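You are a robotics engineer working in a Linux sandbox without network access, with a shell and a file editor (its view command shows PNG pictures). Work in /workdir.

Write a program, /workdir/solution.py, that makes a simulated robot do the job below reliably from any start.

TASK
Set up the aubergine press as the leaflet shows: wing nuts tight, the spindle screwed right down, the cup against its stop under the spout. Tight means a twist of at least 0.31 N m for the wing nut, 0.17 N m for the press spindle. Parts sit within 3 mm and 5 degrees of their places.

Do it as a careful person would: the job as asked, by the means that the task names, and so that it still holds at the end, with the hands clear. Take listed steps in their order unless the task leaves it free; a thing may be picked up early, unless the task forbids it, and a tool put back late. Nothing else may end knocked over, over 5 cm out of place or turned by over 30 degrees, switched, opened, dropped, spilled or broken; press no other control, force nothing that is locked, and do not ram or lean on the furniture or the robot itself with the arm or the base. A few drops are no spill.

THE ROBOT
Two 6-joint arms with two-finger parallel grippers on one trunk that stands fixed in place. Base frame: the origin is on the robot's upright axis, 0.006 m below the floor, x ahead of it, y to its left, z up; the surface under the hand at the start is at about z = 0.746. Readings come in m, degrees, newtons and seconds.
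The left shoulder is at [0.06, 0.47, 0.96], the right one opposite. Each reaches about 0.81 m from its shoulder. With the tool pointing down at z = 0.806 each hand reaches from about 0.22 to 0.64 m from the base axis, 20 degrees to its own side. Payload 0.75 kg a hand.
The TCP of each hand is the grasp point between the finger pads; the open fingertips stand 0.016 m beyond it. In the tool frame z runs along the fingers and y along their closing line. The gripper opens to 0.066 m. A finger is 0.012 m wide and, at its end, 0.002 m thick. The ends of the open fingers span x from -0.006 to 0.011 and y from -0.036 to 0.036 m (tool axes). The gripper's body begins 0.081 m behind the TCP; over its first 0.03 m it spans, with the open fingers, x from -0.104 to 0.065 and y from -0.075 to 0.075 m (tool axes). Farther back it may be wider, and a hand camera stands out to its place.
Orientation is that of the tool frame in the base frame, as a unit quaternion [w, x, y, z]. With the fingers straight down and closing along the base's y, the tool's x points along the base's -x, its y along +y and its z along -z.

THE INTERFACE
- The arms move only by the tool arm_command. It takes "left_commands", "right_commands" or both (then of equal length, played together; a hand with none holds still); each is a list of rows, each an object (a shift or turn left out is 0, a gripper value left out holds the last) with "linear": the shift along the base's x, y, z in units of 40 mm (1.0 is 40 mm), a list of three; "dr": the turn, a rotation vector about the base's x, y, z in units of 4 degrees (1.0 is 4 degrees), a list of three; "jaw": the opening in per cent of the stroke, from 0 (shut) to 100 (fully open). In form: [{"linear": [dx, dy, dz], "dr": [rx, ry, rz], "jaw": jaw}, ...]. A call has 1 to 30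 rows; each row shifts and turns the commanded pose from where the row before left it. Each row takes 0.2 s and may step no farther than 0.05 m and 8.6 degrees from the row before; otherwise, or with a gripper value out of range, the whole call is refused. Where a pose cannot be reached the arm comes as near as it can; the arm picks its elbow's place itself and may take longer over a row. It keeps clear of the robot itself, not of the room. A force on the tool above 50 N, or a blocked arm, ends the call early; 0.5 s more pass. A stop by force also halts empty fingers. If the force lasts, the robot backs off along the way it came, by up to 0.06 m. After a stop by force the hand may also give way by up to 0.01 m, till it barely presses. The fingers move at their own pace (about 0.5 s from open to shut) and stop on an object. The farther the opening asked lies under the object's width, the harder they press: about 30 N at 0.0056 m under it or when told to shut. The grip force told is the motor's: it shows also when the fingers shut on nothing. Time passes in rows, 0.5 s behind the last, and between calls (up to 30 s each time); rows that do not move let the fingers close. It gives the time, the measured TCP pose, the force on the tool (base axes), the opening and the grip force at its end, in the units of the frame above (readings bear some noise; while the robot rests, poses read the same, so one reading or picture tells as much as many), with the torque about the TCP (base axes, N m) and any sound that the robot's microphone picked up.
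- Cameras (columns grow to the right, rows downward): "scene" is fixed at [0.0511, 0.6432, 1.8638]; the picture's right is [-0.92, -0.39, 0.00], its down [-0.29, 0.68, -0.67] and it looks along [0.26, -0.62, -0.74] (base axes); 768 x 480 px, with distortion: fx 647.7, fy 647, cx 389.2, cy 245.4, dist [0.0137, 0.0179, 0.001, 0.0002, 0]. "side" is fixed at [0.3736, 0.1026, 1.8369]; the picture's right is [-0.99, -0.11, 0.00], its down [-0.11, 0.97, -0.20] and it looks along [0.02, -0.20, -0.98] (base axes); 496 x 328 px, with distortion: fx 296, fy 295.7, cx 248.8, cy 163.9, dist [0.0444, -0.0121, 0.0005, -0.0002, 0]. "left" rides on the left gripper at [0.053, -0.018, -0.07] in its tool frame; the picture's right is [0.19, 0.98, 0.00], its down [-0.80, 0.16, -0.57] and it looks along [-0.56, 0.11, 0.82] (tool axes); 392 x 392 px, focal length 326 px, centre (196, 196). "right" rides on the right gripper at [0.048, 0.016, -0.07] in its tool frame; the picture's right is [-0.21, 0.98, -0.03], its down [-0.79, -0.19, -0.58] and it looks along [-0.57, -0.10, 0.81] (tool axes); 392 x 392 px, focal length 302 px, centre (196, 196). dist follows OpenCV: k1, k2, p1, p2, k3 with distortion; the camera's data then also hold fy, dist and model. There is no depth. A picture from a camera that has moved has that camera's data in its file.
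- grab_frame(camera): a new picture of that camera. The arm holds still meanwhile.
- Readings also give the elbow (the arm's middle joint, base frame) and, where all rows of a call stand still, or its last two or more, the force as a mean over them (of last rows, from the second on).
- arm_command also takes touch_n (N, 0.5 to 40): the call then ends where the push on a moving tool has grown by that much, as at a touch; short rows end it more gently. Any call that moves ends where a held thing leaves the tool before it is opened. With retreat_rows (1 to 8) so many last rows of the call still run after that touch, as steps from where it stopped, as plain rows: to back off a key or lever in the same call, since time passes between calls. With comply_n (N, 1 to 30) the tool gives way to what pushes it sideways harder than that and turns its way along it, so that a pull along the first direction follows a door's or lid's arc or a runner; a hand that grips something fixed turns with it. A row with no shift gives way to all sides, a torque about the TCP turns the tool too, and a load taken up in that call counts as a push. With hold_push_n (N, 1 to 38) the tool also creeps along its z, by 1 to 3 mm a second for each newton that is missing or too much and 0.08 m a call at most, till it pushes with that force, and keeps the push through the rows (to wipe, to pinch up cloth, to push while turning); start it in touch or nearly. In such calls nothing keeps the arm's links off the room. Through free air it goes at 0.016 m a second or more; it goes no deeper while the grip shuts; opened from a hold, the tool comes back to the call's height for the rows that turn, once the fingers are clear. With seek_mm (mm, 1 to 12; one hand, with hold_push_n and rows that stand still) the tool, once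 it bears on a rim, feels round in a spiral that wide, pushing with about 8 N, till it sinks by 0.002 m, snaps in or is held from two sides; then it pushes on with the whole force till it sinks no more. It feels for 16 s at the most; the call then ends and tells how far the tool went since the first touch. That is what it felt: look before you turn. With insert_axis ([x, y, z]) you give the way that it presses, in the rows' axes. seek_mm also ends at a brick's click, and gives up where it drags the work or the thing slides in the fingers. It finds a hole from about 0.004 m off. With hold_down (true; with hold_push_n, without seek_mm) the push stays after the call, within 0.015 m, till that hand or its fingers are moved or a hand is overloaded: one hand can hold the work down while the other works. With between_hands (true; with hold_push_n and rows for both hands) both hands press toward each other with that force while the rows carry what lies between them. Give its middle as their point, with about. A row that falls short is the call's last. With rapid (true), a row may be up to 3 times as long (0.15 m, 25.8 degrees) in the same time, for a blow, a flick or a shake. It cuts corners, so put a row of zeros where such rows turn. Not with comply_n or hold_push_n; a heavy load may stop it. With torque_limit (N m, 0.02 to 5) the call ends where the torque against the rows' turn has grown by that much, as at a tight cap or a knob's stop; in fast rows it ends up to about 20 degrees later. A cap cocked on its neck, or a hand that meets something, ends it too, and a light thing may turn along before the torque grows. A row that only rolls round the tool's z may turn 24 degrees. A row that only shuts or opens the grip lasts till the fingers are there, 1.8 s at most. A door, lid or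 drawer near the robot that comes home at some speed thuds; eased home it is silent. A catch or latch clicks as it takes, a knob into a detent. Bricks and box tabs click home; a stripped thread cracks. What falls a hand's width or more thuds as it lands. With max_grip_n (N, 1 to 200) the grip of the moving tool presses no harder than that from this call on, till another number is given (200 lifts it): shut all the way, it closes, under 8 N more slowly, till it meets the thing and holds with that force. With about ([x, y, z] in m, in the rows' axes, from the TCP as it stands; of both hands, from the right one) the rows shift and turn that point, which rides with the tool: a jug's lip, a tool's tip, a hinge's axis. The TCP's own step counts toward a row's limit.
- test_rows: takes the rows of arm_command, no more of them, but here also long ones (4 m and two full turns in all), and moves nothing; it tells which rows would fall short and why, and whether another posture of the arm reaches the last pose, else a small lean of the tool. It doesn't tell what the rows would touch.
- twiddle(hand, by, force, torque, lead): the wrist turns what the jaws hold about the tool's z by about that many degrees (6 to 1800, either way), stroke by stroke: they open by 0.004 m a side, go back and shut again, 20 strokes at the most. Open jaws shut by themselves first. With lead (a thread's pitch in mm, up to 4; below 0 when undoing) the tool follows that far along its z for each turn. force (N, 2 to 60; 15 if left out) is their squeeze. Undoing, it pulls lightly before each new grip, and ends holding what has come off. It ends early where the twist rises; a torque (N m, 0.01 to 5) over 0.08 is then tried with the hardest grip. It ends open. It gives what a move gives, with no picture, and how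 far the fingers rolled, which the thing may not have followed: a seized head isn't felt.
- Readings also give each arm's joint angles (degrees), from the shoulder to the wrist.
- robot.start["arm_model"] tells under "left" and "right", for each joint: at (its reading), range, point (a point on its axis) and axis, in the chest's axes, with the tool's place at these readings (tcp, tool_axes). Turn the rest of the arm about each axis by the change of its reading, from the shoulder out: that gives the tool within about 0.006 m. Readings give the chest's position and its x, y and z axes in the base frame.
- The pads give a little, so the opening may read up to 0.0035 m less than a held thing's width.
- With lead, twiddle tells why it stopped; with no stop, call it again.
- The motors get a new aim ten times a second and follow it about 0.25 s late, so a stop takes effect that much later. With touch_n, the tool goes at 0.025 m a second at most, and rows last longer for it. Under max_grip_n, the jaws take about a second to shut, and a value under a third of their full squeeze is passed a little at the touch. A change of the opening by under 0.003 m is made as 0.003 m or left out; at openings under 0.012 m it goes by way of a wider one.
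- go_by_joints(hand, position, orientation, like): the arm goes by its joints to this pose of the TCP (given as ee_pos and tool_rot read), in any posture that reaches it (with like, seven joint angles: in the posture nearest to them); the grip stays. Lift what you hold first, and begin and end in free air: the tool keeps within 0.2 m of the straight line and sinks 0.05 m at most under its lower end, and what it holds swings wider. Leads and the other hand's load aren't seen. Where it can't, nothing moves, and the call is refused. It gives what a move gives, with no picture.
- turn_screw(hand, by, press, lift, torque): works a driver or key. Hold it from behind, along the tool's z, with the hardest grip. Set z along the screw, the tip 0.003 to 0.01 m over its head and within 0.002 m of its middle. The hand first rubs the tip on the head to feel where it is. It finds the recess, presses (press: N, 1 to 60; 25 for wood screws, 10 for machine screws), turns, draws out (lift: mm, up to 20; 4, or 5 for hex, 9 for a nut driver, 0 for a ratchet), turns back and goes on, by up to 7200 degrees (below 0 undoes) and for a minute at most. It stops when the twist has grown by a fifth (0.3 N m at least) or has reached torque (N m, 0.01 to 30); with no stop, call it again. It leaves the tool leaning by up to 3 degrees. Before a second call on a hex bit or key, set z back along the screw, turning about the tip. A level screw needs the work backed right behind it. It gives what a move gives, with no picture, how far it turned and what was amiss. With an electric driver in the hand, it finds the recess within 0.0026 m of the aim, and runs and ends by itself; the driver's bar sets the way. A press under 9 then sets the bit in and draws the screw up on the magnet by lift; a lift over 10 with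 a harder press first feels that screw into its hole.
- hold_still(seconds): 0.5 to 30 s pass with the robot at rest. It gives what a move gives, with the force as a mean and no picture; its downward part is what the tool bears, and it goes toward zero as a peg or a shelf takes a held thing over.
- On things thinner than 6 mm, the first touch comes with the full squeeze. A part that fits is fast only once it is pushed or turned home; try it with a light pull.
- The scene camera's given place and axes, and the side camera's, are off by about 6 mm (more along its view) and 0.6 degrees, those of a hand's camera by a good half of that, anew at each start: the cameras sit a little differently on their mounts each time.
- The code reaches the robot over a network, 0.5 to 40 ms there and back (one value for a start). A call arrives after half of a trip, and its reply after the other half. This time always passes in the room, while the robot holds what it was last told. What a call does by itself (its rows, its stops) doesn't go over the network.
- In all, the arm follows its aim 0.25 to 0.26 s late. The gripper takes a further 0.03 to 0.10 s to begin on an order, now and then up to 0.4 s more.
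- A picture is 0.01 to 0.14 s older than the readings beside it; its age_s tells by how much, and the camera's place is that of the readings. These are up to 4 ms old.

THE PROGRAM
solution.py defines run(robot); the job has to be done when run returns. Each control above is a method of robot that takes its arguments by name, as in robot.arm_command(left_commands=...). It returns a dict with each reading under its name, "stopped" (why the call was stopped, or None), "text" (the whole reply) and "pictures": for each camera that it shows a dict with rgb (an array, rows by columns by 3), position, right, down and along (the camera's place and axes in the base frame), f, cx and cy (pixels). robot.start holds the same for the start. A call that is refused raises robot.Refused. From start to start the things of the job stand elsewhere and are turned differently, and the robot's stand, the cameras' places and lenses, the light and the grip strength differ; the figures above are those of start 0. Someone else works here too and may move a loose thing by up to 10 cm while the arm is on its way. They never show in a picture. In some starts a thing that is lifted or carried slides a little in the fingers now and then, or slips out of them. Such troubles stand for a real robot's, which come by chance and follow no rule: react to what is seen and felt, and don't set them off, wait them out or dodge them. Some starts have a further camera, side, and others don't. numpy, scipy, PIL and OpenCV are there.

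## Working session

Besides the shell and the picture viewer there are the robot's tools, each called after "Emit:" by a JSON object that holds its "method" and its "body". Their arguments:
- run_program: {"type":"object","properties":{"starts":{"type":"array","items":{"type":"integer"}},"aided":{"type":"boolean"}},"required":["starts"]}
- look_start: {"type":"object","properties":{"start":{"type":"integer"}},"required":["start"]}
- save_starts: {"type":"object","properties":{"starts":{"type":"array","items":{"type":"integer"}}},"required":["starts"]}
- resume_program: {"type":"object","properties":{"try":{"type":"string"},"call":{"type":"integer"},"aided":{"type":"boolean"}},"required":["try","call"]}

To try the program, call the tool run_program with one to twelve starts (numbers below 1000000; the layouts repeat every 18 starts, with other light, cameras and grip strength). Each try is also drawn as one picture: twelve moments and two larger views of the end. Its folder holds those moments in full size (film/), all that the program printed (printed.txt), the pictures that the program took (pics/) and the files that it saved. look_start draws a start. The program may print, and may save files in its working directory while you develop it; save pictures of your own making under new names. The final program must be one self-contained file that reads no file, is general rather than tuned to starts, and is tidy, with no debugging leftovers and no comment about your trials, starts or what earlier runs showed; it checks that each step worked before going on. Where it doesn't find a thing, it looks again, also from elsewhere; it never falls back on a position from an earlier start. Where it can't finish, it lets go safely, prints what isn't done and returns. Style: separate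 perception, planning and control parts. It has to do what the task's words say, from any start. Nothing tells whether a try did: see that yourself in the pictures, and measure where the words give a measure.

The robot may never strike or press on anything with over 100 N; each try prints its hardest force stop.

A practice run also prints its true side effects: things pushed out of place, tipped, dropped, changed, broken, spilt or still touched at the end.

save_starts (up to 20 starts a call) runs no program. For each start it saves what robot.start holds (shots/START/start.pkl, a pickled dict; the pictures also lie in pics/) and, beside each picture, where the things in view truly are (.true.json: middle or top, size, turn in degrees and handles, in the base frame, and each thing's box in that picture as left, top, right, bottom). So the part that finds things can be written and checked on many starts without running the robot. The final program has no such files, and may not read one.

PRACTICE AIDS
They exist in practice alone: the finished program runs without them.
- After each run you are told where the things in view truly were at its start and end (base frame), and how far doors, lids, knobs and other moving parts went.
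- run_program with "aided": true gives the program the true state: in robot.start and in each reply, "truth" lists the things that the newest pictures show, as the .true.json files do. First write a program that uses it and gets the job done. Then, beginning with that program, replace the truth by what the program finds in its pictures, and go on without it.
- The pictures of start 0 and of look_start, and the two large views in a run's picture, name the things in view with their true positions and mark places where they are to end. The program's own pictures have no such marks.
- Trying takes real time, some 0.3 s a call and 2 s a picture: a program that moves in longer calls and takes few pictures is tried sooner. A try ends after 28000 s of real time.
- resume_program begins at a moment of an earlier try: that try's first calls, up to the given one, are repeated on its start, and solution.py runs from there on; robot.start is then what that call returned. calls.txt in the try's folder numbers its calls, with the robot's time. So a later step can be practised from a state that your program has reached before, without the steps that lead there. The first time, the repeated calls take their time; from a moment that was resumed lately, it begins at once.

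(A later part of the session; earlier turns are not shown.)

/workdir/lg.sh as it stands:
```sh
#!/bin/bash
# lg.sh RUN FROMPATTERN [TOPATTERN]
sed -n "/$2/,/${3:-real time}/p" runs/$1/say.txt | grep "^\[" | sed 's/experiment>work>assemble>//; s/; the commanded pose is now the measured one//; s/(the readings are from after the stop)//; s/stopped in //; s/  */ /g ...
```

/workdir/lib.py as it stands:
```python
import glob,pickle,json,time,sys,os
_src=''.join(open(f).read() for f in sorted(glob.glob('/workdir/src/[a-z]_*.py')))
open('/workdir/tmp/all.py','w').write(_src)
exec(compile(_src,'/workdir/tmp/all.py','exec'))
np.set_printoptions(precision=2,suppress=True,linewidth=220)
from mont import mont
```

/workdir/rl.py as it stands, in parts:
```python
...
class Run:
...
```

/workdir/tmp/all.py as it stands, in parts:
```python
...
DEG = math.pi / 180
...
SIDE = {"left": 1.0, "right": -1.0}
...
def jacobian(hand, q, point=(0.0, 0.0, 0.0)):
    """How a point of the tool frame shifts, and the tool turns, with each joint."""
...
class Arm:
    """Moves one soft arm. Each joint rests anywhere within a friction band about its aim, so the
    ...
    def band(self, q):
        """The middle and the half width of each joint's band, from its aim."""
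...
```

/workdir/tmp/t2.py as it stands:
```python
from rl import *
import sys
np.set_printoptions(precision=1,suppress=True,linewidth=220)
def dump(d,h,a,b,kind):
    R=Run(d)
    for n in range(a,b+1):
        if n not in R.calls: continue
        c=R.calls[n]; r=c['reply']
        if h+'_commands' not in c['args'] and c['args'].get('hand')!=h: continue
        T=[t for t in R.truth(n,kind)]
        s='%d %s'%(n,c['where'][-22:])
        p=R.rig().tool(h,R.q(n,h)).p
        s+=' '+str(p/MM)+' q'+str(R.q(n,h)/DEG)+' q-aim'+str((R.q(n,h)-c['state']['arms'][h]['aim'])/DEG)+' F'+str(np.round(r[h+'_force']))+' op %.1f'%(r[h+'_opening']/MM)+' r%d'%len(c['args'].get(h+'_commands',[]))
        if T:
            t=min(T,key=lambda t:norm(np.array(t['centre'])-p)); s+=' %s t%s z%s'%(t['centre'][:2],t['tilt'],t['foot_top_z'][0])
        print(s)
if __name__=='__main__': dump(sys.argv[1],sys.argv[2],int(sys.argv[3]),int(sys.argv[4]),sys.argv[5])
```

```bash
cd /workdir && cat > tmp/kp.py <<'E'
import sys; sys.path[:0]=['/workdir','/workdir/tmp']
from rl import *
for d in ('014_start6','014_start9','014_start11'):
    R=Run(d)
    for h in SIDE:
        X=[];Y=[];Q=[];W=[]
        for n,c in R.calls.items():
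            r=c['reply']
            if h+'_commands' not in c['args'] or r['stopped'] or n<60 or 'out of reach' in r['text'] or len(c['args'][h+'_commands'])>=30: continue
            q=R.q(n,h); w=np.array([*r[h+'_force'],*r[h+'_ft_torque']])
            X.append((c['state']['arms'][h]['aim']-q)/DEG); Y.append(-jacobian(h,q).T@w); Q.append(q); W.append(w)
        X=np.array(X);Y=np.array(Y);Q=np.array(Q)
        a=Arm.__new__(Arm); a.hand=h; a.load=0; a.bias=0
        M=np.array([a.band(q)[0] for q in Q])/DEG
        print(d,h,len(X))
        for j in range(6):
            A=np.column_stack([X[:,j],M[:,j]-M[:,j].mean()*(j==2),np.ones(len(X))])
            f=least_squares(lambda p:A@p-Y[:,j],np.zeros(3),loss='cauchy',f_scale=0.1)
            print('  ',j,'k Nm/deg, mid, c',f.x,'mad %.2f'%np.median(abs(f.fun)),'tau pct',np.percentile(Y[:,j],[0,5,25,50,75,95,100]))
E
python3 tmp/kp.py
```

```text
014_start6 left 668
   0 k Nm/deg, mid, c [2.96 0.02 0.01] mad 0.90 tau pct [-4.   -2.85 -1.39 -0.13  0.71  2.61  4.99]
   1 k Nm/deg, mid, c [ 0.18 -0.02  0.36] mad 1.49 tau pct [-11.7   -4.52  -1.62   0.04   1.28   3.64   7.06]
   2 k Nm/deg, mid, c [ 4.25 -0.71  0.76] mad 2.62 tau pct [-9.94 -5.82 -3.72 -0.66  3.45  6.05  7.1 ]
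   3 k Nm/deg, mid, c [ 0.07  1.1  -0.06] mad 0.17 tau pct [-1.12 -0.57 -0.25 -0.07  0.11  0.48  0.96]
   4 k Nm/deg, mid, c [ 0.17 -1.86  0.06] mad 2.48 tau pct [-5.74 -4.57 -2.59 -0.31  2.59  4.64  6.15]
   5 k Nm/deg, mid, c [ 0.02 -0.01 -0.03] mad 0.04 tau pct [-0.31 -0.14 -0.06 -0.02  0.02  0.07  0.14]
014_start6 right 854
   0 k Nm/deg, mid, c [ 2.68  0.06 -0.18] mad 1.30 tau pct [-5.27 -2.71 -1.15  0.21  1.79  4.09  6.04]
   1 k Nm/deg, mid, c [0.65 0.51 0.5 ] mad 0.94 tau pct [-5.93 -3.5  -0.93  0.36  1.42  3.18  7.46]
   2 k Nm/deg, mid, c [ 2.86  0.97 -0.98] mad 2.21 tau pct [-7.11 -5.18 -3.01 -1.1   2.09  4.65  7.24]
   3 k Nm/deg, mid, c [0.05 0.3  0.02] mad 0.20 tau pct [-1.34 -0.52 -0.17  0.02  0.22  0.66  1.26]
   4 k Nm/deg, mid, c [-0.3   1.93 -0.28] mad 2.20 tau pct [-6.55 -4.84 -2.65 -0.69  1.12  4.04  5.68]
   5 k Nm/deg, mid, c [-0. -0. -0.] mad 0.04 tau pct [-0.2  -0.11 -0.04 -0.    0.03  0.09  0.37]
014_start9 left 118
   0 k Nm/deg, mid, c [ 0.71 -0.    0.02] mad 0.34 tau pct [-3.32 -1.89 -0.62 -0.09  0.22  1.44  5.5 ]
   1 k Nm/deg, mid, c [ 0.21 -0.6   0.74] mad 1.27 tau pct [-7.43 -4.03 -1.44 -0.24  1.13  3.    4.69]
   2 k Nm/deg, mid, c [ 0.04 -0.97 -1.28] mad 2.35 tau pct [-5.94 -4.58 -3.   -1.21  2.26  4.04  5.71]
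   3 k Nm/deg, mid, c [ 0.13 -1.71 -0.03] mad 0.15 tau pct [-0.64 -0.38 -0.09  0.09  0.24  0.57  1.02]
   4 k Nm/deg, mid, c [ 1.14 -2.14 -0.24] mad 1.47 tau pct [-4.16 -3.47 -1.92 -0.48  1.42  2.79  6.48]
   5 k Nm/deg, mid, c [0.   0.   0.01] mad 0.03 tau pct [-0.16 -0.06 -0.02  0.01  0.04  0.07  0.11]
014_start9 right 1295
   0 k Nm/deg, mid, c [2.73 0.11 0.32] mad 0.86 tau pct [-5.26 -2.9  -0.27  0.57  1.7   3.8   6.11]
   1 k Nm/deg, mid, c [ 0.23 -0.75  1.3 ] mad 1.27 tau pct [-12.15  -4.22  -1.94  -0.43   0.53   2.9    7.56]
   2 k Nm/deg, mid, c [ 1.52  0.01 -1.98] mad 2.68 tau pct [-12.42  -6.43  -4.73  -2.1    2.65   5.18   7.36]
   3 k Nm/deg, mid, c [ 0.04 -0.19 -0.09] mad 0.19 tau pct [-1.32 -0.67 -0.28 -0.1   0.1   0.55  1.42]
   4 k Nm/deg, mid, c [-2.91  7.14 -1.86] mad 2.15 tau pct [-6.69 -5.29 -3.72 -1.03  1.43  4.13  7.27]
   5 k Nm/deg, mid, c [ 0.05  0.12 -0.  ] mad 0.04 tau pct [-0.29 -0.13 -0.04 -0.    0.04  0.16  0.48]
014_start11 left 426
   0 k Nm/deg, mid, c [1.59 1.99 0.06] mad 1.31 tau pct [-4.81 -3.74 -1.72 -0.12  0.97  3.28  4.37]
   1 k Nm/deg, mid, c [ 0.19 -0.04  0.33] mad 1.07 tau pct [-8.39 -4.04 -1.29 -0.05  0.79  3.04  7.97]
   2 k Nm/deg, mid, c [ 3.79  0.3  -0.56] mad 2.24 tau pct [-7.13 -4.85 -3.66 -0.99  2.51  5.05  6.04]
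   3 k Nm/deg, mid, c [-0.01 -1.07 -0.03] mad 0.18 tau pct [-1.08 -0.57 -0.24 -0.02  0.22  0.5   1.47]
   4 k Nm/deg, mid, c [ 0.14 -0.02  0.01] mad 2.47 tau pct [-6.17 -4.94 -2.82 -0.55  1.75  3.94  5.05]
   5 k Nm/deg, mid, c [0.01 7.   0.01] mad 0.04 tau pct [-0.21 -0.1  -0.04  0.01  0.05  0.11  0.24]
014_start11 right 629
   0 k Nm/deg, mid, c [ 1.08 -0.11  0.09] mad 1.11 tau pct [-4.41 -2.53 -0.83  0.19  1.55  3.52  5.48]
   1 k Nm/deg, mid, c [ 0.36 -0.05  0.42] mad 1.64 tau pct [-7.01 -4.22 -1.88 -0.16  1.32  3.75  7.07]
   2 k Nm/deg, mid, c [ 0.21 -2.97 -0.37] mad 2.68 tau pct [-8.87 -5.61 -3.31 -0.93  2.15  5.64  7.32]
   3 k Nm/deg, mid, c [ 0.06 -0.15  0.01] mad 0.22 tau pct [-1.2  -0.56 -0.18  0.04  0.27  0.69  1.41]
   4 k Nm/deg, mid, c [-0.32  1.84  0.08] mad 2.42 tau pct [-7.87 -4.58 -2.71 -0.4   1.29  4.22  6.02]
   5 k Nm/deg, mid, c [ 0.05 -0.   -0.01] mad 0.04 tau pct [-0.2  -0.1  -0.03  0.01  0.04  0.11  0.25]
```

```bash
cd /workdir && ./lg.sh 014_start6 "= first nut" "STANCE" | cut -c1-200
```

```text
[406] ===== first nut clock 788
[406] deal [2.51 2.37]
[406] LEG first nut left 0.49 lean 34 cant 0 ((0, 0, 8.5), 0)
[410] fit#119 nut [410] q0.78 n146 d [-0.24 0.18 0.49] [ 0. 0. -0.37]
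[412] fit#120 nut [410, 412] q0.80 n258 d [-0.16 -0. -0.05] [-0. 0. -0.39]
[420] opening 17.2 for 18.0
[421] load 0.9 [0.457, 0.289, 0.778] yaw -136.0 tilt 0 z [0.766, 0.79]
[422] fit#121 nut left [422] q0.68 n116 d [ 0.71 0.13 -0.27] [-0.38 -1.39 -0.88]
[432] fit#122 press [425, 428, 431] q0.61 n51 d [-0.1 0.55 -0.22] [-0. 0. -0.]
[432] fit#123 nut left [425, 428, 431] q0.79 n204 d [-0.2 -0.04 1.21] [-0.89 -0.38 -2.7 ]
[450] left 0.7 [0.563, 0.073, 0.947] yaw 159.0 tilt 12 z [0.931, 0.963]
[452] engage -50 risen 10.8 [0.556, 0.262, 0.748] yaw -59.0 tilt 0 z [0.737, 0.76] ; [0.561, 0.068, 0.956] yaw 109.0 tilt 12 z [0.939, 0.972] 0.016
[454] MISHAP the left arm has no free route
[477] fit#124 press [475, 477] q0.79 n330 d [ 0.2 -0.29 0.3 ] [ 0. -0. 0.2]
[477] fit#125 nut [475, 477] q0.54 n273 d [-3.41 -6.75 -4.55] [-1.09 0.29 17.87]
[477] fit#126 nut [475, 477] q0.75 n276 d [ -2.21 -11.4 -7.86] [-4.11 0.18 18.12]
[477] CHECK first nut [ 6.11 -20.05 -8.3 ] tilt 0.4 [0.563, 0.058, 0.937] yaw 109.0 tilt 0 z [0.925, 0.949]
[477] LEG first nut left 1.56 lean 40 cant 0 ((0, 0, 8.5), 0)
[480] fit#127 nut [480] q0.78 n134 d [-0.44 0.35 0.51] [ 0. -0. -0.77]
[482] fit#128 nut [480, 482] q0.78 n246 d [ 0.33 0.01 -0.1 ] [0. 0. 0.55]
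[491] opening 17.2 for 18.0
[492] load 0.0 [0.563, 0.059, 0.966] yaw 110.0 tilt 0 z [0.954, 0.977]
[493] fit#129 nut left [493] q0.68 n114 d [-0.09 0.16 0.28] [-0.04 -0.44 -0.64]
[502] fit#130 press [495, 497, 500] q0.57 n52 d [ 0.19 0.05 -0.32] [-0. -0. 0.01]
[502] fit#131 nut left [495, 497, 500] q0.80 n220 d [-0.28 -0.33 1.28] [-2.7 0.99 -3.22]
[510] left 0.5 [0.557, 0.078, 0.946] yaw 131.0 tilt 0 z [0.934, 0.958]
[513] engage -50 risen 0.4 [0.556, 0.262, 0.748] yaw -59.0 tilt 0 z [0.737, 0.76] ; [0.557, 0.078, 0.946] yaw 97.0 tilt 0 z [0.934, 0.957] 0.016
[524] fit#132 press [522, 524] q0.76 n71 d [ 0.25 -0.03 0.14] [0. 0. 0.08]
[524] fit#133 nut [522, 524] q0.76 n262 d [0.23 0.12 1.03] [-0.13 0.53 15.71]
[524] CHECK first nut [0.11 0.15 0.88] tilt 0.5 [0.557, 0.078, 0.946] yaw 97.0 tilt 0 z [0.934, 0.957]
[524] STANCE left 5.71 [ 36. -86.47 9.53]
```

```bash
cd /workdir && for s in 0 8 9 10 11 12 16 17 6; do echo "--- $s"; grep -E "LEG (first|second) nut|engage|MISHAP|STANCE|TIGHT" runs/014_start$s/say.txt | grep "^\[" | cut -c1-150; done
```

```text
--- 0
[311] LEG first nut left 5.14 relay lean 40 cant 0 ((0, 0, 14.5), 98)
[350] LEG first nut right 0.49  lean 34 cant 0 ((0, 0, 8.5), 0)
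[385] engage -60 risen 0.3 [0.497, 0.165, 0.758] yaw -104.0 tilt 0 z [0.746, 0.769] ; [0.55, -0.08, 0.954] yaw -21.0 tilt 0 z [0.942, 0.965] 0.0172
[396] STANCE right 5.69 [36.   -9.84 86.16]
[585] TIGHT first nut [-0.38 -1.46 -8.49] [0.55, -0.08, 0.946] yaw -104.0 tilt 0 z [0.934, 0.958]
[585] LEG second nut left 0.11 relay lean 15 cant 0 ((0, 0, 8.5), 0)
[600] MISHAP the left arm was stopped: stopped in row 9 (left hand): the held thing left the tool; the commanded pose is now the measured one
[615] LEG second nut left 0.10 relay lean 15 cant 0 ((0, 0, 8.5), 0)
[655] LEG second nut right 0.06  lean 15 cant 0 ((0, 0, 8.5), 0)
[706] STOPPED stopped in row 8 (right hand): the held thing left the tool; the commanded pose is now the measured one experiment>work>assemble>bring>i
[707] MISHAP the right arm was stopped: stopped in row 8 (right hand): the held thing left the tool; the commanded pose is now the measured one
[776] MISHAP the second nut is not to be found
[840] MISHAP the second nut is not to be found
--- 8
[87] MISHAP the left arm was stopped: stopped in row 6 (left hand): the force on the tool passed its limit at 50 N (the readings are from after the st
[359] LEG first nut left 0.63  lean 40 cant 0 ((0, 0, 8.5), 0)
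[393] engage -50 risen 0.3 [0.476, 0.356, 0.752] yaw -48.0 tilt 0 z [0.741, 0.763] ; [0.557, 0.016, 0.936] yaw -83.0 tilt 0 z [0.925, 0.947] 0.0157
[404] STANCE left 6.60 [ 48.   -90.34   5.66]
[449] TIGHT first nut [0.08 0.69 0.8 ] [0.557, 0.016, 0.935] yaw 118.0 tilt 0 z [0.925, 0.946]
[449] MISHAP the first nut binds before it is down
[457] STANCE left 6.61 [ 48.   -90.32   5.68]
[686] TIGHT first nut [-0.57  0.11 -2.61] [0.557, 0.016, 0.932] yaw -163.0 tilt 0 z [0.921, 0.943]
[686] MISHAP the first nut binds before it is down
[694] STANCE left 6.61 [ 48.   -90.32   5.68]
[752] TIGHT first nut [-0.79 -0.09 -3.2 ] [0.557, 0.016, 0.931] yaw -1.0 tilt 0 z [0.921, 0.942]
[752] MISHAP the first nut binds before it is down
[760] STANCE left 6.64 [ 48.   -90.31   5.69]
[839] TIGHT first nut [-0.18 -0.18 -4.97] [0.557, 0.016, 0.93] yaw 19.0 tilt 0 z [0.92, 0.941]
[839] LEG second nut left 0.23 relay lean 15 cant 0 ((0, 0, 8.5), 0)
[874] LEG second nut right 0.12  lean 22 cant 0 ((0, 0, 8.5), 0)
[912] engage -75 risen 0.0 [0.541, -0.153, 0.936] yaw 107.0 tilt 0 z [0.925, 0.947] ; [0.557, 0.016, 0.93] yaw 19.0 tilt 0 z [0.92, 0.941] 0.0148
[923] STANCE right 5.19 [ 18.   -15.01  80.99]
[1136] MISHAP the second nut is not between the fingers
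[1212] MISHAP the second nut is not to be found
[1284] MISHAP the second nut is not to be found
[1357] MISHAP the second nut is not to be found
--- 9
[507] LEG first nut right 1.32  lean 46 cant 0 ((0, 0, 8.5), 0)
[537] engage -45 risen 0.3 [0.452, 0.176, 0.757] yaw -51.0 tilt 0 z [0.746, 0.769] ; [0.559, -0.038, 0.947] yaw 174.0 tilt 0 z [0.936, 0.958] 0.0164
[548] STANCE right 6.26 [48.   -6.93 89.07]
[878] MISHAP the right arm was stopped: out of reach
[886] STANCE right 6.45 [48.  -6.9 89.1]
[961] MISHAP the right arm was stopped: stopped in row 4 (right hand): the held thing left the tool; the commanded pose is now the measured one
[969] STANCE right 6.57 [48.   -6.92 89.08]
[1005] TIGHT first nut [ 0.96 -0.87 -9.1 ] [0.559, -0.038, 0.939] yaw -2.0 tilt 0 z [0.928, 0.95]
[1005] LEG second nut left 0.06 relay lean 15 cant 0 ((0, 0, 8.5), 0)
[1054] LEG second nut right 0.06  lean 15 cant 0 ((0, 0, 8.5), 0)
[1101] engage -90 risen 0.2 [0.525, -0.211, 0.947] yaw 121.0 tilt 0 z [0.936, 0.958] ; [0.559, -0.038, 0.939] yaw -2.0 tilt 0 z [0.928, 0.95] 0.0164
[1112] STANCE right 5.00 [ 12.   -45.55  50.45]
[1489] TIGHT second nut [-0.65  1.49 -7.36] [0.525, -0.211, 0.939] yaw -22.0 tilt 0 z [0.928, 0.95]
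[1533] engage -60 risen 0.1 [0.543, -0.124, 0.968] yaw 70.0 tilt 0 z [0.921, 1.014] 0.0533
[1544] STANCE right 4.93 [ 45.   -27.18  98.82]
[1597] TIGHT spindle [ -0.05  -1.42 -10.9 ] [0.543, -0.124, 0.967] yaw -146.0 tilt 0 z [0.92, 1.013]
[1597] MISHAP the spindle binds before it is down
[1605] STANCE right 4.92 [ 45.   -27.12  98.88]
[1650] TIGHT spindle [ -0.33  -1.47 -10.87] [0.543, -0.124, 0.966] yaw 21.0 tilt 0 z [0.919, 1.012]
[1650] MISHAP the spindle binds before it is down
[1658] STANCE right 4.93 [ 45.   -27.15  98.85]
[1702] TIGHT spindle [ -0.42  -1.67 -12.33] [0.543, -0.124, 0.965] yaw -147.0 tilt 0 z [0.919, 1.011]
[1702] MISHAP the spindle binds before it is down
[1710] STANCE right 4.92 [ 45.   -27.16  98.84]
[1758] TIGHT spindle [ -0.8   -1.5  -12.79] [0.543, -0.124, 0.964] yaw 15.0 tilt 0 z [0.918, 1.011]
[1758] MISHAP the spindle binds before it is down
--- 10
[387] LEG first nut left 0.55  lean 34 cant 0 ((0, 0, 8.5), 0)
[423] engage -50 risen 0.4 [0.428, 0.324, 0.748] yaw -102.0 tilt 0 z [0.737, 0.759] ; [0.581, 0.08, 0.931] yaw 99.0 tilt 0 z [0.92, 0.941] 0.016
[434] STANCE left 5.99 [ 42.  -84.6  11.4]
[695] TIGHT first nut [-1.33 -0.68 -7.16] [0.581, 0.08, 0.924] yaw 76.0 tilt 0 z [0.913, 0.934]
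[695] LEG second nut left 0.17 relay lean 15 cant 0 ((0, 0, 8.5), 0)
[731] LEG second nut right 0.47  lean 34 cant 0 ((0, 0, 8.5), 0)
[770] engage -45 risen 0.2 [0.575, -0.09, 0.931] yaw 169.0 tilt 0 z [0.92, 0.941] ; [0.581, 0.08, 0.924] yaw 76.0 tilt 0 z [0.913, 0.934] 0.016
[781] STANCE right 5.91 [ 42.   -11.88  84.12]
[1012] MISHAP the second nut is not between the fingers
[1089] MISHAP the second nut is not to be found
[1164] MISHAP the second nut is not to be found
[1238] MISHAP the second nut is not to be found
--- 11
[428] LEG first nut left 0.59  lean 40 cant 0 ((0, 0, 8.5), 0)
[461] engage -55 risen 0.3 [0.424, 0.326, 0.759] yaw -91.0 tilt 0 z [0.748, 0.769] ; [0.564, 0.027, 0.941] yaw -84.0 tilt 0 z [0.93, 0.951] 0.0157
[472] STANCE left 6.36 [ 48.  -88.8   7.2]
[760] TIGHT first nut [ 0.54 -1.01 -6.41] [0.564, 0.027, 0.933] yaw -12.0 tilt 0 z [0.922, 0.943]
[760] LEG second nut left 0.19 relay lean 15 cant 0 ((0, 0, 8.5), 0)
[796] LEG second nut right 0.24  lean 28 cant 0 ((0, 0, 8.5), 0)
[837] engage -60 risen 0.5 [0.564, -0.141, 0.941] yaw 149.0 tilt 0 z [0.93, 0.951] ; [0.564, 0.027, 0.933] yaw -12.0 tilt 0 z [0.922, 0.943] 0.0155
[848] STANCE right 5.58 [ 30.   -14.37  81.63]
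[1135] TIGHT second nut [ 0.15  0.85 -7.27] [0.564, -0.141, 0.933] yaw -130.0 tilt 0 z [0.922, 0.943]
[1176] engage -50 risen 0.1 [0.564, -0.056, 0.96] yaw -30.0 tilt 0 z [0.915, 1.004] 0.0512
[1188] STANCE right 6.72 [54.  -8.2 87.8]
[1224] TIGHT spindle [  0.3   -0.01 -11.18] [0.564, -0.056, 0.959] yaw -145.0 tilt 0 z [0.915, 1.004]
[1224] MISHAP the spindle binds before it is down
[1232] STANCE right 6.84 [57.   -8.23 87.77]
[1260] TIGHT spindle [-1.94  0.39 -9.57] [0.564, -0.056, 0.959] yaw 146.0 tilt 0 z [0.914, 1.003]
[1260] MISHAP the spindle binds before it is down
[1268] STANCE right 6.73 [54.   -8.15 87.85]
[1305] TIGHT spindle [ -1.42  -0.71 -10.3 ] [0.564, -0.056, 0.958] yaw 24.0 tilt 0 z [0.914, 1.003]
[1305] MISHAP the spindle binds before it is down
[1313] STANCE right 6.74 [54.   -8.14 87.86]
[1347] TIGHT spindle [ -0.11  -0.09 -11.6 ] [0.564, -0.056, 0.958] yaw -91.0 tilt 0 z [0.913, 1.002]
[1347] MISHAP the spindle binds before it is down
--- 12
[85] MISHAP the left arm was stopped: stopped in row 8 (left hand): the force on the tool passed its limit at 50 N (the readings are from after the st
[407] MISHAP the right arm was stopped: stopped in row 2 (right hand): the force on the tool passed its limit at 50 N (the readings are from after the
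[470] LEG first nut left 0.80  lean 40 cant 0 ((0, 0, 8.5), 0)
[523] engage -35 risen 8.2 [0.588, 0.009, 0.933] yaw -83.0 tilt 18 z [0.916, 0.95] ; [0.636, 0.302, 0.752] yaw -158.0 tilt 0 z [0.741, 0.762] 0.014
[525] MISHAP the left arm was stopped: out of reach
[608] MISHAP the first nut is not to be found
[682] MISHAP the first nut is not to be found
[756] MISHAP the first nut is not to be found
--- 16
[226] MISHAP the right arm was stopped: stopped in row 10 (right hand): the held thing left the tool; the commanded pose is now the measured one
[331] LEG first nut left 0.94  lean 40 cant 0 ((0, 0, 8.5), 0)
[389] engage -35 risen 5.3 [0.483, 0.312, 0.747] yaw -44.0 tilt 0 z [0.735, 0.758] ; [0.576, 0.015, 0.951] yaw -94.0 tilt 7 z [0.936, 0.965] 0.0162
[391] MISHAP the left arm has no free route
--- 17
[88] MISHAP the left arm was stopped: stopped in row 2 (left hand): the force on the tool passed its limit at 50 N (the readings are from after the st
[393] LEG first nut left 0.47  lean 34 cant 0 ((0, 0, 8.5), 0)
[423] engage -50 risen 0.3 [0.461, 0.323, 0.747] yaw -54.0 tilt 0 z [0.736, 0.758] ; [0.569, 0.072, 0.938] yaw -81.0 tilt 0 z [0.927, 0.949] 0.0166
[434] STANCE left 5.95 [ 42.   -85.91  10.09]
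[741] MISHAP the first nut is not between the fingers
[749] STANCE left 6.20 [ 42.   -85.89  10.11]
[769] MISHAP the first nut is not between the fingers
[777] STANCE left 6.19 [ 42.  -85.9  10.1]
[794] MISHAP the first nut is not between the fingers
[802] STANCE left 6.20 [ 42.   -85.91  10.09]
[821] MISHAP the first nut is not between the fingers
--- 6
[99] MISHAP the left arm was stopped: stopped in row 2 (left hand): the force on the tool passed its limit at 50 N (the readings are from after the st
[348] MISHAP the right arm was stopped: stopped in row 6 (right hand): the held thing left the tool; the commanded pose is now the measured one
[406] LEG first nut left 0.49  lean 34 cant 0 ((0, 0, 8.5), 0)
[452] engage -50 risen 10.8 [0.556, 0.262, 0.748] yaw -59.0 tilt 0 z [0.737, 0.76] ; [0.561, 0.068, 0.956] yaw 109.0 tilt 12 z [0.939, 0.972] 0.016
[454] MISHAP the left arm has no free route
[477] LEG first nut left 1.56  lean 40 cant 0 ((0, 0, 8.5), 0)
[513] engage -50 risen 0.4 [0.556, 0.262, 0.748] yaw -59.0 tilt 0 z [0.737, 0.76] ; [0.557, 0.078, 0.946] yaw 97.0 tilt 0 z [0.934, 0.957] 0.016
[524] STANCE left 5.71 [ 36.   -86.47   9.53]
[897] MISHAP the left arm was stopped: stopped in row 7 (left hand): the held thing left the tool; the commanded pose is now the measured one
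[910] STANCE left 5.91 [ 36.   -86.43   9.57]
[951] TIGHT first nut [-0.55 -0.24 -8.73] [0.557, 0.078, 0.937] yaw 95.0 tilt 0 z [0.925, 0.949]
[951] LEG second nut left 0.04 relay lean 15 cant 0 ((0, 0, 8.5), 0)
[983] LEG second nut right 0.35  lean 28 cant 0 ((0, 0, 8.5), 0)
[1035] engage -65 risen 0.2 [0.558, -0.104, 0.946] yaw -180.0 tilt 0 z [0.934, 0.957] ; [0.557, 0.078, 0.937] yaw 95.0 tilt 0 z [0.925, 0.949] 0.016
[1046] STANCE right 5.58 [ 30.   -11.77  84.23]
[1269] TIGHT second nut [-0.68 -1.34 -7.82] [0.558, -0.104, 0.937] yaw -168.0 tilt 0 z [0.925, 0.949]
[1306] engage -35 risen 0.1 [0.558, -0.014, 0.968] yaw -22.0 tilt 0 z [0.92, 1.016] 0.0541
[1317] STANCE right 7.00 [57.   -5.51 90.49]
[1353] TIGHT spindle [-0.65 -1.24 -9.24] [0.558, -0.014, 0.968] yaw -87.0 tilt 0 z [0.92, 1.016]
[1353] MISHAP the spindle binds before it is down
[1361] STANCE right 7.02 [57.   -5.53 90.47]
[1583] TIGHT spindle [ -2.    -0.59 -15.3 ] [0.558, -0.014, 0.962] yaw 145.0 tilt 0 z [0.914, 1.01]
[1583] MISHAP the spindle binds before it is down
[1592] STANCE right 7.09 [57.   -5.45 90.55]
[1805] TIGHT spindle [ -1.46  -1.91 -20.06] [0.558, -0.014, 0.957] yaw -147.0 tilt 0 z [0.909, 1.006]
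```

```bash
cd /workdir && export PYTHONPATH=/workdir:/workdir/tmp; python3 tmp/t2.py 014_start6 left 419 453 nut; ./lg.sh 014_start12 "= first nut" "MISHAP" | cut -c1-170;  python3 tmp/t2.py 014_start12 left 483 525 nut
```

```text
[470] ===== first nut clock 909
[470] deal [3.8 2.56]
[470] LEG first nut left 0.80 lean 40 cant 0 ((0, 0, 8.5), 0)
[474] fit#126 nut [474] q0.80 n144 d [-0.23 0.18 0.07] [-0. 0. 0.06]
[476] fit#127 nut [474, 476] q0.82 n282 d [ 0.8 0.06 -0.48] [-0. 0. -0.15]
[485] opening 15.4 for 16.4
[486] load 1.4 [0.5, 0.327, 0.781] yaw -96.0 tilt 0 z [0.77, 0.791]
[487] fit#128 nut left [487] q0.76 n91 d [-0.52 0.5 -1.29] [-0.42 -0.22 0.43]
[497] fit#129 press [490, 493, 496] q0.51 n51 d [ 0.48 0.64 -0.37] [ 0. -0. -0.15]
[497] fit#130 nut left [490, 493, 496] q0.73 n155 d [-0.4 0.33 0.84] [ 0.65 -0.13 -0.59]
[521] left -6.2 [0.586, 0.013, 0.924] yaw -50.0 tilt 17 z [0.908, 0.941]
[523] engage -35 risen 8.2 [0.588, 0.009, 0.933] yaw -83.0 tilt 18 z [0.916, 0.95] ; [0.636, 0.302, 0.752] yaw -158.0 tilt 0 z [0.741, 0.762] 0.014
[525] MISHAP the left arm was stopped: out of reachTraceback (most recent call last):
  File "/workdir/tmp/t2.py", line 1, in <module>
    from rl import *
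  File "/workdir/rl.py", line 2, in <module>
    from lib import *
  File "/workdir/lib.py", line 4, in <module>
    exec(compile(_src,'/workdir/tmp/all.py','exec'))
    ~~~~^^^^^^^^^^^^^^^^^^^^^^^^^^^^^^^^^^^^^^^^^^^^
  File "/workdir/tmp/all.py", line 11, in <module>
    import cv2
ModuleNotFoundError: No module named 'cv2'
Traceback (most recent call last):
  File "/workdir/tmp/t2.py", line 1, in <module>
    from rl import *
  File "/workdir/rl.py", line 2, in <module>
    from lib import *
  File "/workdir/lib.py", line 4, in <module>
    exec(compile(_src,'/workdir/tmp/all.py','exec'))
    ~~~~^^^^^^^^^^^^^^^^^^^^^^^^^^^^^^^^^^^^^^^^^^^^
  File "/workdir/tmp/all.py", line 11, in <module>
    import cv2
ModuleNotFoundError: No module named 'cv2'
```

```bash
cd /workdir && echo $PYTHONPATH; printf '#!/bin/bash\nPYTHONPATH=$PYTHONPATH:/workdir:/workdir/tmp exec python3 "$@"\n' > py; chmod +x py; ./py tmp/t2.py 014_start6 left 421 453 nut;  ./py tmp/t2.py 014_start12 left 486 523 nut
```

```text
421 ft>slide>travel>follow [452.3 283.9 787.3] q[ 39.5  32.  107.6 -45.7  46.1 119.1] q-aim[-0.4  2.5 -0.3  0.9 -0.5 -1.1] F[ 11. -11.  -7.] op 17.2 r10 [0.457, 0.289] t0 z0.766
423 ert>move>travel>follow [534.3  92.5 991.2] q[38.  28.9 67.2  1.7 50.  -1.5] q-aim[-0.2 -4.9  5.9 -0.2  1.1 -0. ] F[-16.  14.  -6.] op 17.0 r30 [0.539, 0.092] t2 z0.969
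424 ert>move>travel>follow [553.3  77.4 970.5] q[37.9 35.  60.9  1.8 50.1 -1.5] q-aim[-0.2  1.2 -0.5 -0.1  1.2 -0.1] F[-18.  15.  -5.] op 17.0 r6 [0.558, 0.077] t2 z0.948
433 rt>slide>travel>follow [552.9  77.8 965.4] q[37.6 35.  61.9  3.1 49.1 -5.2] q-aim[ 0.   3.7 -1.3 -0.4  1.2  0.3] F[ 20. -17.   2.] op 17.0 r8 [0.557, 0.077] t2 z0.943
434 ng>insert>settle>nudge [551.7  78.6 958. ] q[37.7 35.9 61.2  2.6 50.5 -5. ] q-aim[-0.2  1.2 -0.4  0.1  0.9 -0.1] F[-15.  14.  -4.] op 16.7 r2 [0.561, 0.075] t13 z0.932
435 ng>insert>settle>nudge [551.8  77.6 963.8] q[37.9 35.9 60.   2.  51.5 -4.5] q-aim[-0.1  3.8 -1.  -0.3  1.5  0.2] F[ 0.  1. -9.] op 16.0 r2 [0.561, 0.074] t13 z0.937
436 ng>insert>settle>nudge [552.9  78.1 959.1] q[38.  36.7 59.3  1.6 52.3 -4.4] q-aim[ 0.   1.4 -1.  -0.2  1.5 -0.1] F[-19.  15.  -4.] op 16.0 r2 [0.562, 0.074] t12 z0.933
437 ng>insert>settle>nudge [552.3  76.8 961.4] q[38.  36.7 58.9  1.7 52.6 -4.3] q-aim[-0.1  4.  -0.9 -0.2  1.3 -0.2] F[-1.  1. -9.] op 16.0 r2 [0.561, 0.073] t12 z0.935
438 ng>insert>settle>nudge [552.2  77.9 962.2] q[38.1 36.6 58.9  1.4 52.9 -3.7] q-aim[ 0.1  2.3 -0.6 -0.3  0.9  0.2] F[-12.   9.  -7.] op 16.0 r2 [0.561, 0.074] t12 z0.936
439 ng>insert>settle>nudge [552.8  77.5 964.1] q[38.1 36.7 58.4  1.3 53.2 -4.1] q-aim[-0.1  2.5 -1.1 -0.1  1.5  0. ] F[-10.   7.  -6.] op 16.0 r2 [0.562, 0.074] t12 z0.938
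440 ng>insert>settle>nudge [552.8  77.6 960.2] q[38.1 37.  58.4  1.3 53.2 -4. ] q-aim[-0.1  1.2 -0.7 -0.1  1.2 -0.1] F[-14.  12.  -3.] op 16.0 r2 [0.561, 0.074] t12 z0.935
441 ng>insert>settle>nudge [552.2  78.1 964.1] q[38.1 36.6 58.5  1.2 53.4 -3.9] q-aim[-0.1  3.6 -0.7 -0.2  1.3 -0.1] F[ 17. -12.  -0.] op 16.0 r2 [0.561, 0.074] t12 z0.938
442 ng>insert>settle>nudge [552.7  79.  958.9] q[37.4 36.5 59.9  3.7 51.8 -5.9] q-aim[-0.   2.3 -0.7 -0.2  1.   0.1] F[ 9. -7.  2.] op 16.0 r2 [0.561, 0.075] t12 z0.933
443 ng>insert>settle>nudge [551.7  78.6 963.8] q[37.5 36.  59.9  3.5 52.  -6.1] q-aim[-0.2  3.5 -0.5 -0.3  1.3  0. ] F[ 8. -5. -5.] op 16.0 r2 [0.56, 0.074] t13 z0.938
444 ng>insert>settle>nudge [552.   78.2 959.2] q[37.5 36.4 59.8  3.5 51.9 -5.8] q-aim[-0.1  1.1 -0.6 -0.2  1.6 -0.1] F[-15.  11.  -3.] op 16.0 r2 [0.561, 0.074] t12 z0.933
445 ng>insert>settle>nudge [552.2  77.2 961.8] q[37.5 36.4 59.4  3.7 52.1 -5.9] q-aim[-0.1  3.9 -1.   0.1  1.5 -0.2] F[ 2. -2. -8.] op 16.0 r2 [0.561, 0.073] t12 z0.936
446 ng>insert>settle>nudge [554.   79.  964.3] q[37.3 36.3 59.2  3.7 52.3 -6.1] q-aim[-0.1  2.3 -0.9 -0.2  1.4 -0. ] F[-6.  3. -3.] op 16.0 r2 [0.563, 0.075] t13 z0.938
447 ng>insert>settle>nudge [553.1  77.6 957. ] q[37.5 37.3 58.6  3.5 53.  -6.1] q-aim[-0.3  1.8 -1.4 -0.3  1.6 -0.1] F[-14.  12.  -4.] op 16.0 r2 [0.562, 0.074] t12 z0.931
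448 ing>insert>lower>nudge [553.1  77.8 956.3] q[37.4 37.3 58.6  3.7 53.  -6.1] q-aim[-0.2  1.  -0.9 -0.   1.1 -0.4] F[-9.  6.  2.] op 16.0 r2 [0.562, 0.074] t11 z0.931
449 ing>insert>lower>nudge [553.6  77.  956.5] q[37.4 37.5 58.3  3.9 53.1 -6.1] q-aim[-0.2  0.7 -1.3  0.1  1.5 -0.1] F[-16.  13.   2.] op 16.0 r2 [0.562, 0.073] t12 z0.931
450 ing>insert>lower>nudge [554.3  76.9 956.2] q[37.4 37.6 58.1  3.6 53.  -5.9] q-aim[-0.1  0.3 -1.1 -0.2  0.9  0.1] F[-16.  12.   4.] op 16.0 r2 [0.563, 0.073] t12 z0.931
451 ge>swing>travel>follow [558.6  74.5 954.6] q[ 30.1  54.6  27.   27.1  81.  -62.1] q-aim[ 0.2  2.6 -3.2 -0.6  1.8  0.7] F[-27.  13.  -6.] op 16.0 r26 [0.56, 0.068] t12 z0.928
452 ge>slide>travel>follow [560.9  72.2 965.5] q[ 30.3  58.2  17.8  26.7  85.6 -59.5] q-aim[ 0.   3.4 -4.9 -0.7  2.7  0.9] F[-16.  10.  -3.] op 16.0 r12 [0.561, 0.068] t12 z0.939
453 ng>insert>engage>relax [563.   71.1 979.3] q[ 30.4  58.4  14.9  26.2  86.3 -58.4] q-aim[-0.   2.9 -3.8 -0.8  2.1  1. ] F[-8.  5.  0.] op 16.0 r2 [0.561, 0.067] t13 z0.952
486 ft>slide>travel>follow [498.9 330.8 789.5] q[   1.7   40.1   94.2   45.3   59.9 -122.3] q-aim[ 0.1  3.1 -1.  -0.6 -0.6  0.1] F[13.  0. -9.] op 15.4 r10 [0.5, 0.327] t0 z0.77
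488 ert>move>travel>follow [ 538.9   54.5 1044.8] q[41.7 30.4 58.2 -2.1 49.9  4.6] q-aim[ -0.4 -11.1   4.6   0.7   8.5  -1.3] F[-12.  12.  -4.] op 15.4 r30 [0.547, 0.053] t0 z1.025
489 ert>move>travel>follow [571.8  25.6 954.9] q[41.6 43.5 52.3 -2.1 43.3  5.1] q-aim[-0.5  1.9 -1.4  0.7  1.9 -0.8] F[-20.  17.  -3.] op 15.4 r9 [0.579, 0.024] t1 z0.935
498 rt>slide>travel>follow [570.3  25.1 952.2] q[41.9 43.  53.9 -3.1 41.8  5.3] q-aim[-0.6  4.3 -2.   1.1  1.5 -1.4] F[ 24. -20.   1.] op 15.4 r8 [0.578, 0.024] t0 z0.932
499 ng>insert>settle>nudge [566.5  24.5 941.4] q[41.9 43.9 53.6 -1.9 42.9  4.2] q-aim[-0.4  1.4 -0.5  0.8  0.8 -1.2] F[-21.  18.  -2.] op 14.0 r2 [0.578, 0.02] t11 z0.918
500 ng>insert>settle>nudge [572.2  24.3 952.4] q[41.5 43.8 52.2 -1.6 43.   4.3] q-aim[-0.4  4.4 -1.8  0.3  1.4 -0.5] F[ 14. -12.  -2.] op 14.0 r2 [0.584, 0.02] t12 z0.929
501 ng>insert>settle>nudge [570.   25.  950.7] q[41.5 43.8 52.2 -1.1 43.9  3.7] q-aim[-0.6  2.7 -2.1  0.5  1.5 -0.7] F[ 3. -3.  2.] op 14.0 r2 [0.582, 0.02] t11 z0.927
502 ng>insert>settle>nudge [569.9  23.6 941.4] q[42.2 45.1 51.2 -3.7 44.6  5.9] q-aim[-0.7  2.1 -2.   0.9  1.7 -1.2] F[-12.  10.   1.] op 14.0 r2 [0.582, 0.019] t9 z0.918
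503 ng>insert>settle>nudge [568.2  23.9 946.3] q[42.2 44.8 50.6 -3.3 45.9  5.9] q-aim[-0.6  4.7 -1.9  0.8  1.8 -1. ] F[-4.  2. -9.] op 14.0 r2 [0.58, 0.019] t9 z0.923
504 ng>insert>settle>nudge [569.   22.5 947.2] q[42.2 44.9 50.4 -3.2 45.6  5.4] q-aim[-0.6  3.2 -1.8  0.6  1.7 -1.1] F[-9.  8. -5.] op 14.0 r2 [0.581, 0.018] t9 z0.924
505 ng>insert>settle>nudge [568.2  23.2 948.1] q[42.2 44.8 50.4 -3.2 46.   5.7] q-aim[-0.4  2.9 -1.6  0.5  1.3 -1. ] F[-15.  14.  -6.] op 14.0 r2 [0.58, 0.019] t9 z0.925
506 ng>insert>settle>nudge [569.6  23.1 941.9] q[42.1 45.5 50.  -3.2 45.9  5.6] q-aim[-0.4  2.1 -1.9  0.5  1.8 -0.9] F[-22.  20.  -5.] op 14.0 r2 [0.582, 0.019] t9 z0.919
507 ng>insert>settle>nudge [567.7  22.9 949.6] q[42.2 44.9 49.8 -3.  46.7  5.7] q-aim[-0.6  4.5 -1.8  0.7  1.8 -1.1] F[ 3. -1. -6.] op 14.0 r2 [0.58, 0.019] t9 z0.926
508 ng>insert>settle>nudge [569.4  21.  950. ] q[42.3 44.8 50.2 -3.2 45.3  5.9] q-aim[-0.3  3.1 -2.7  0.4  1.9 -0.7] F[ 0.  0. -1.] op 14.0 r2 [0.582, 0.017] t10 z0.927
509 ng>insert>settle>nudge [569.1  21.3 950.4] q[42.3 44.9 50.  -3.2 45.7  5.9] q-aim[-0.4  4.9 -3.1  0.8  2.1 -0.8] F[ 16. -14.  -3.] op 14.0 r2 [0.581, 0.017] t10 z0.927
510 ng>insert>settle>nudge [568.9  22.8 948.1] q[42.3 44.7 50.7 -3.6 45.3  5.9] q-aim[-0.4  3.  -1.9  0.5  1.4 -0.7] F[ 15. -12.   3.] op 14.0 r2 [0.581, 0.018] t10 z0.925
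511 ng>insert>settle>nudge [568.3  21.3 942.9] q[42.2 45.3 50.4 -3.  45.5  5.8] q-aim[-0.4  2.1 -1.9  0.8  1.8 -0.9] F[-14.  12.  -2.] op 14.0 r2 [0.58, 0.017] t9 z0.92
512 ng>insert>settle>nudge [569.4  22.2 954.1] q[42.3 44.4 50.3 -3.6 45.5  6. ] q-aim[-0.4  4.4 -2.5  0.5  1.7 -0.7] F[ 18. -17.  -1.] op 14.0 r2 [0.582, 0.018] t11 z0.931
513 ing>insert>lower>nudge [568.7  22.8 947.5] q[42.3 45.1 49.9 -3.5 46.2  5.9] q-aim[-0.4  2.2 -2.   0.3  1.7 -0.9] F[-20.  18.  -3.] op 14.0 r2 [0.581, 0.018] t10 z0.924
514 ing>insert>lower>nudge [569.2  22.2 941.4] q[42.2 45.8 49.7 -3.4 46.2  5.8] q-aim[-0.4  2.1 -1.9  0.3  1.7 -0.9] F[-21.  20.  -4.] op 14.0 r2 [0.581, 0.018] t9 z0.918
515 ing>insert>lower>nudge [571.2  22.2 939.2] q[42.2 46.5 48.7 -3.9 46.7  6.4] q-aim[-0.4  2.2 -2.6  0.1  1.7 -0.7] F[-19.  18.  -2.] op 14.0 r2 [0.583, 0.018] t9 z0.916
516 ing>insert>lower>nudge [571.2  21.8 939.1] q[42.3 46.5 48.7 -3.9 46.6  6.3] q-aim[-0.7  1.7 -2.8  0.5  1.6 -0.8] F[ 8. -7. 10.] op 14.0 r2 [0.583, 0.018] t9 z0.916
517 ing>insert>lower>nudge [570.8  21.  938.9] q[42.2 46.5 48.7 -3.4 46.5  6.1] q-aim[-0.4  1.3 -3.   0.3  1.7 -0.6] F[-15.  14.   5.] op 14.0 r2 [0.583, 0.017] t7 z0.916
518 ing>insert>lower>nudge [571.8  20.1 937.4] q[42.2 46.6 48.9 -3.4 45.8  5.9] q-aim[-0.4  0.9 -2.8  0.2  1.  -0.6] F[-12.  12.   6.] op 14.0 r2 [0.584, 0.015] t3 z0.916
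519 ing>insert>lower>nudge [572.5  19.4 935.7] q[42.2 46.8 49.1 -3.3 45.2  6. ] q-aim[-0.4  0.9 -3.3  0.3  1.1 -0.7] F[ 15. -14.  14.] op 14.0 r2 [0.585, 0.014] t12 z0.911
520 ing>insert>lower>nudge [573.3  18.9 934.5] q[42.2 46.8 49.4 -3.4 44.4  6. ] q-aim[-0.4  0.8 -3.5  0.2  1.  -0.8] F[ 18. -16.  16.] op 14.0 r2 [0.586, 0.014] t17 z0.908
521 ing>insert>lower>nudge [573.6  18.5 934. ] q[42.2 46.7 49.9 -3.2 43.7  5.8] q-aim[-0.4  0.7 -3.7  0.4  1.  -1. ] F[ 21. -19.  18.] op 14.0 r2 [0.586, 0.013] t17 z0.908
522 ge>swing>travel>follow [578.6  17.9 935.1] q[ 35.1  58.   27.9  23.8  63.8 -41.1] q-aim[ 0.1  2.9 -4.4 -1.1  2.6  1.3] F[-27.  17.  -3.] op 14.0 r23 [0.585, 0.008] t17 z0.909
523 ge>slide>travel>follow [583.   17.1 943.3] q[ 35.2  62.6  17.1  21.8  69.3 -37.4] q-aim[-0.3  5.5 -8.6 -1.1  4.6  1.5] F[-15.  10.  -1.] op 14.0 r10 [0.588, 0.009] t18 z0.916
```

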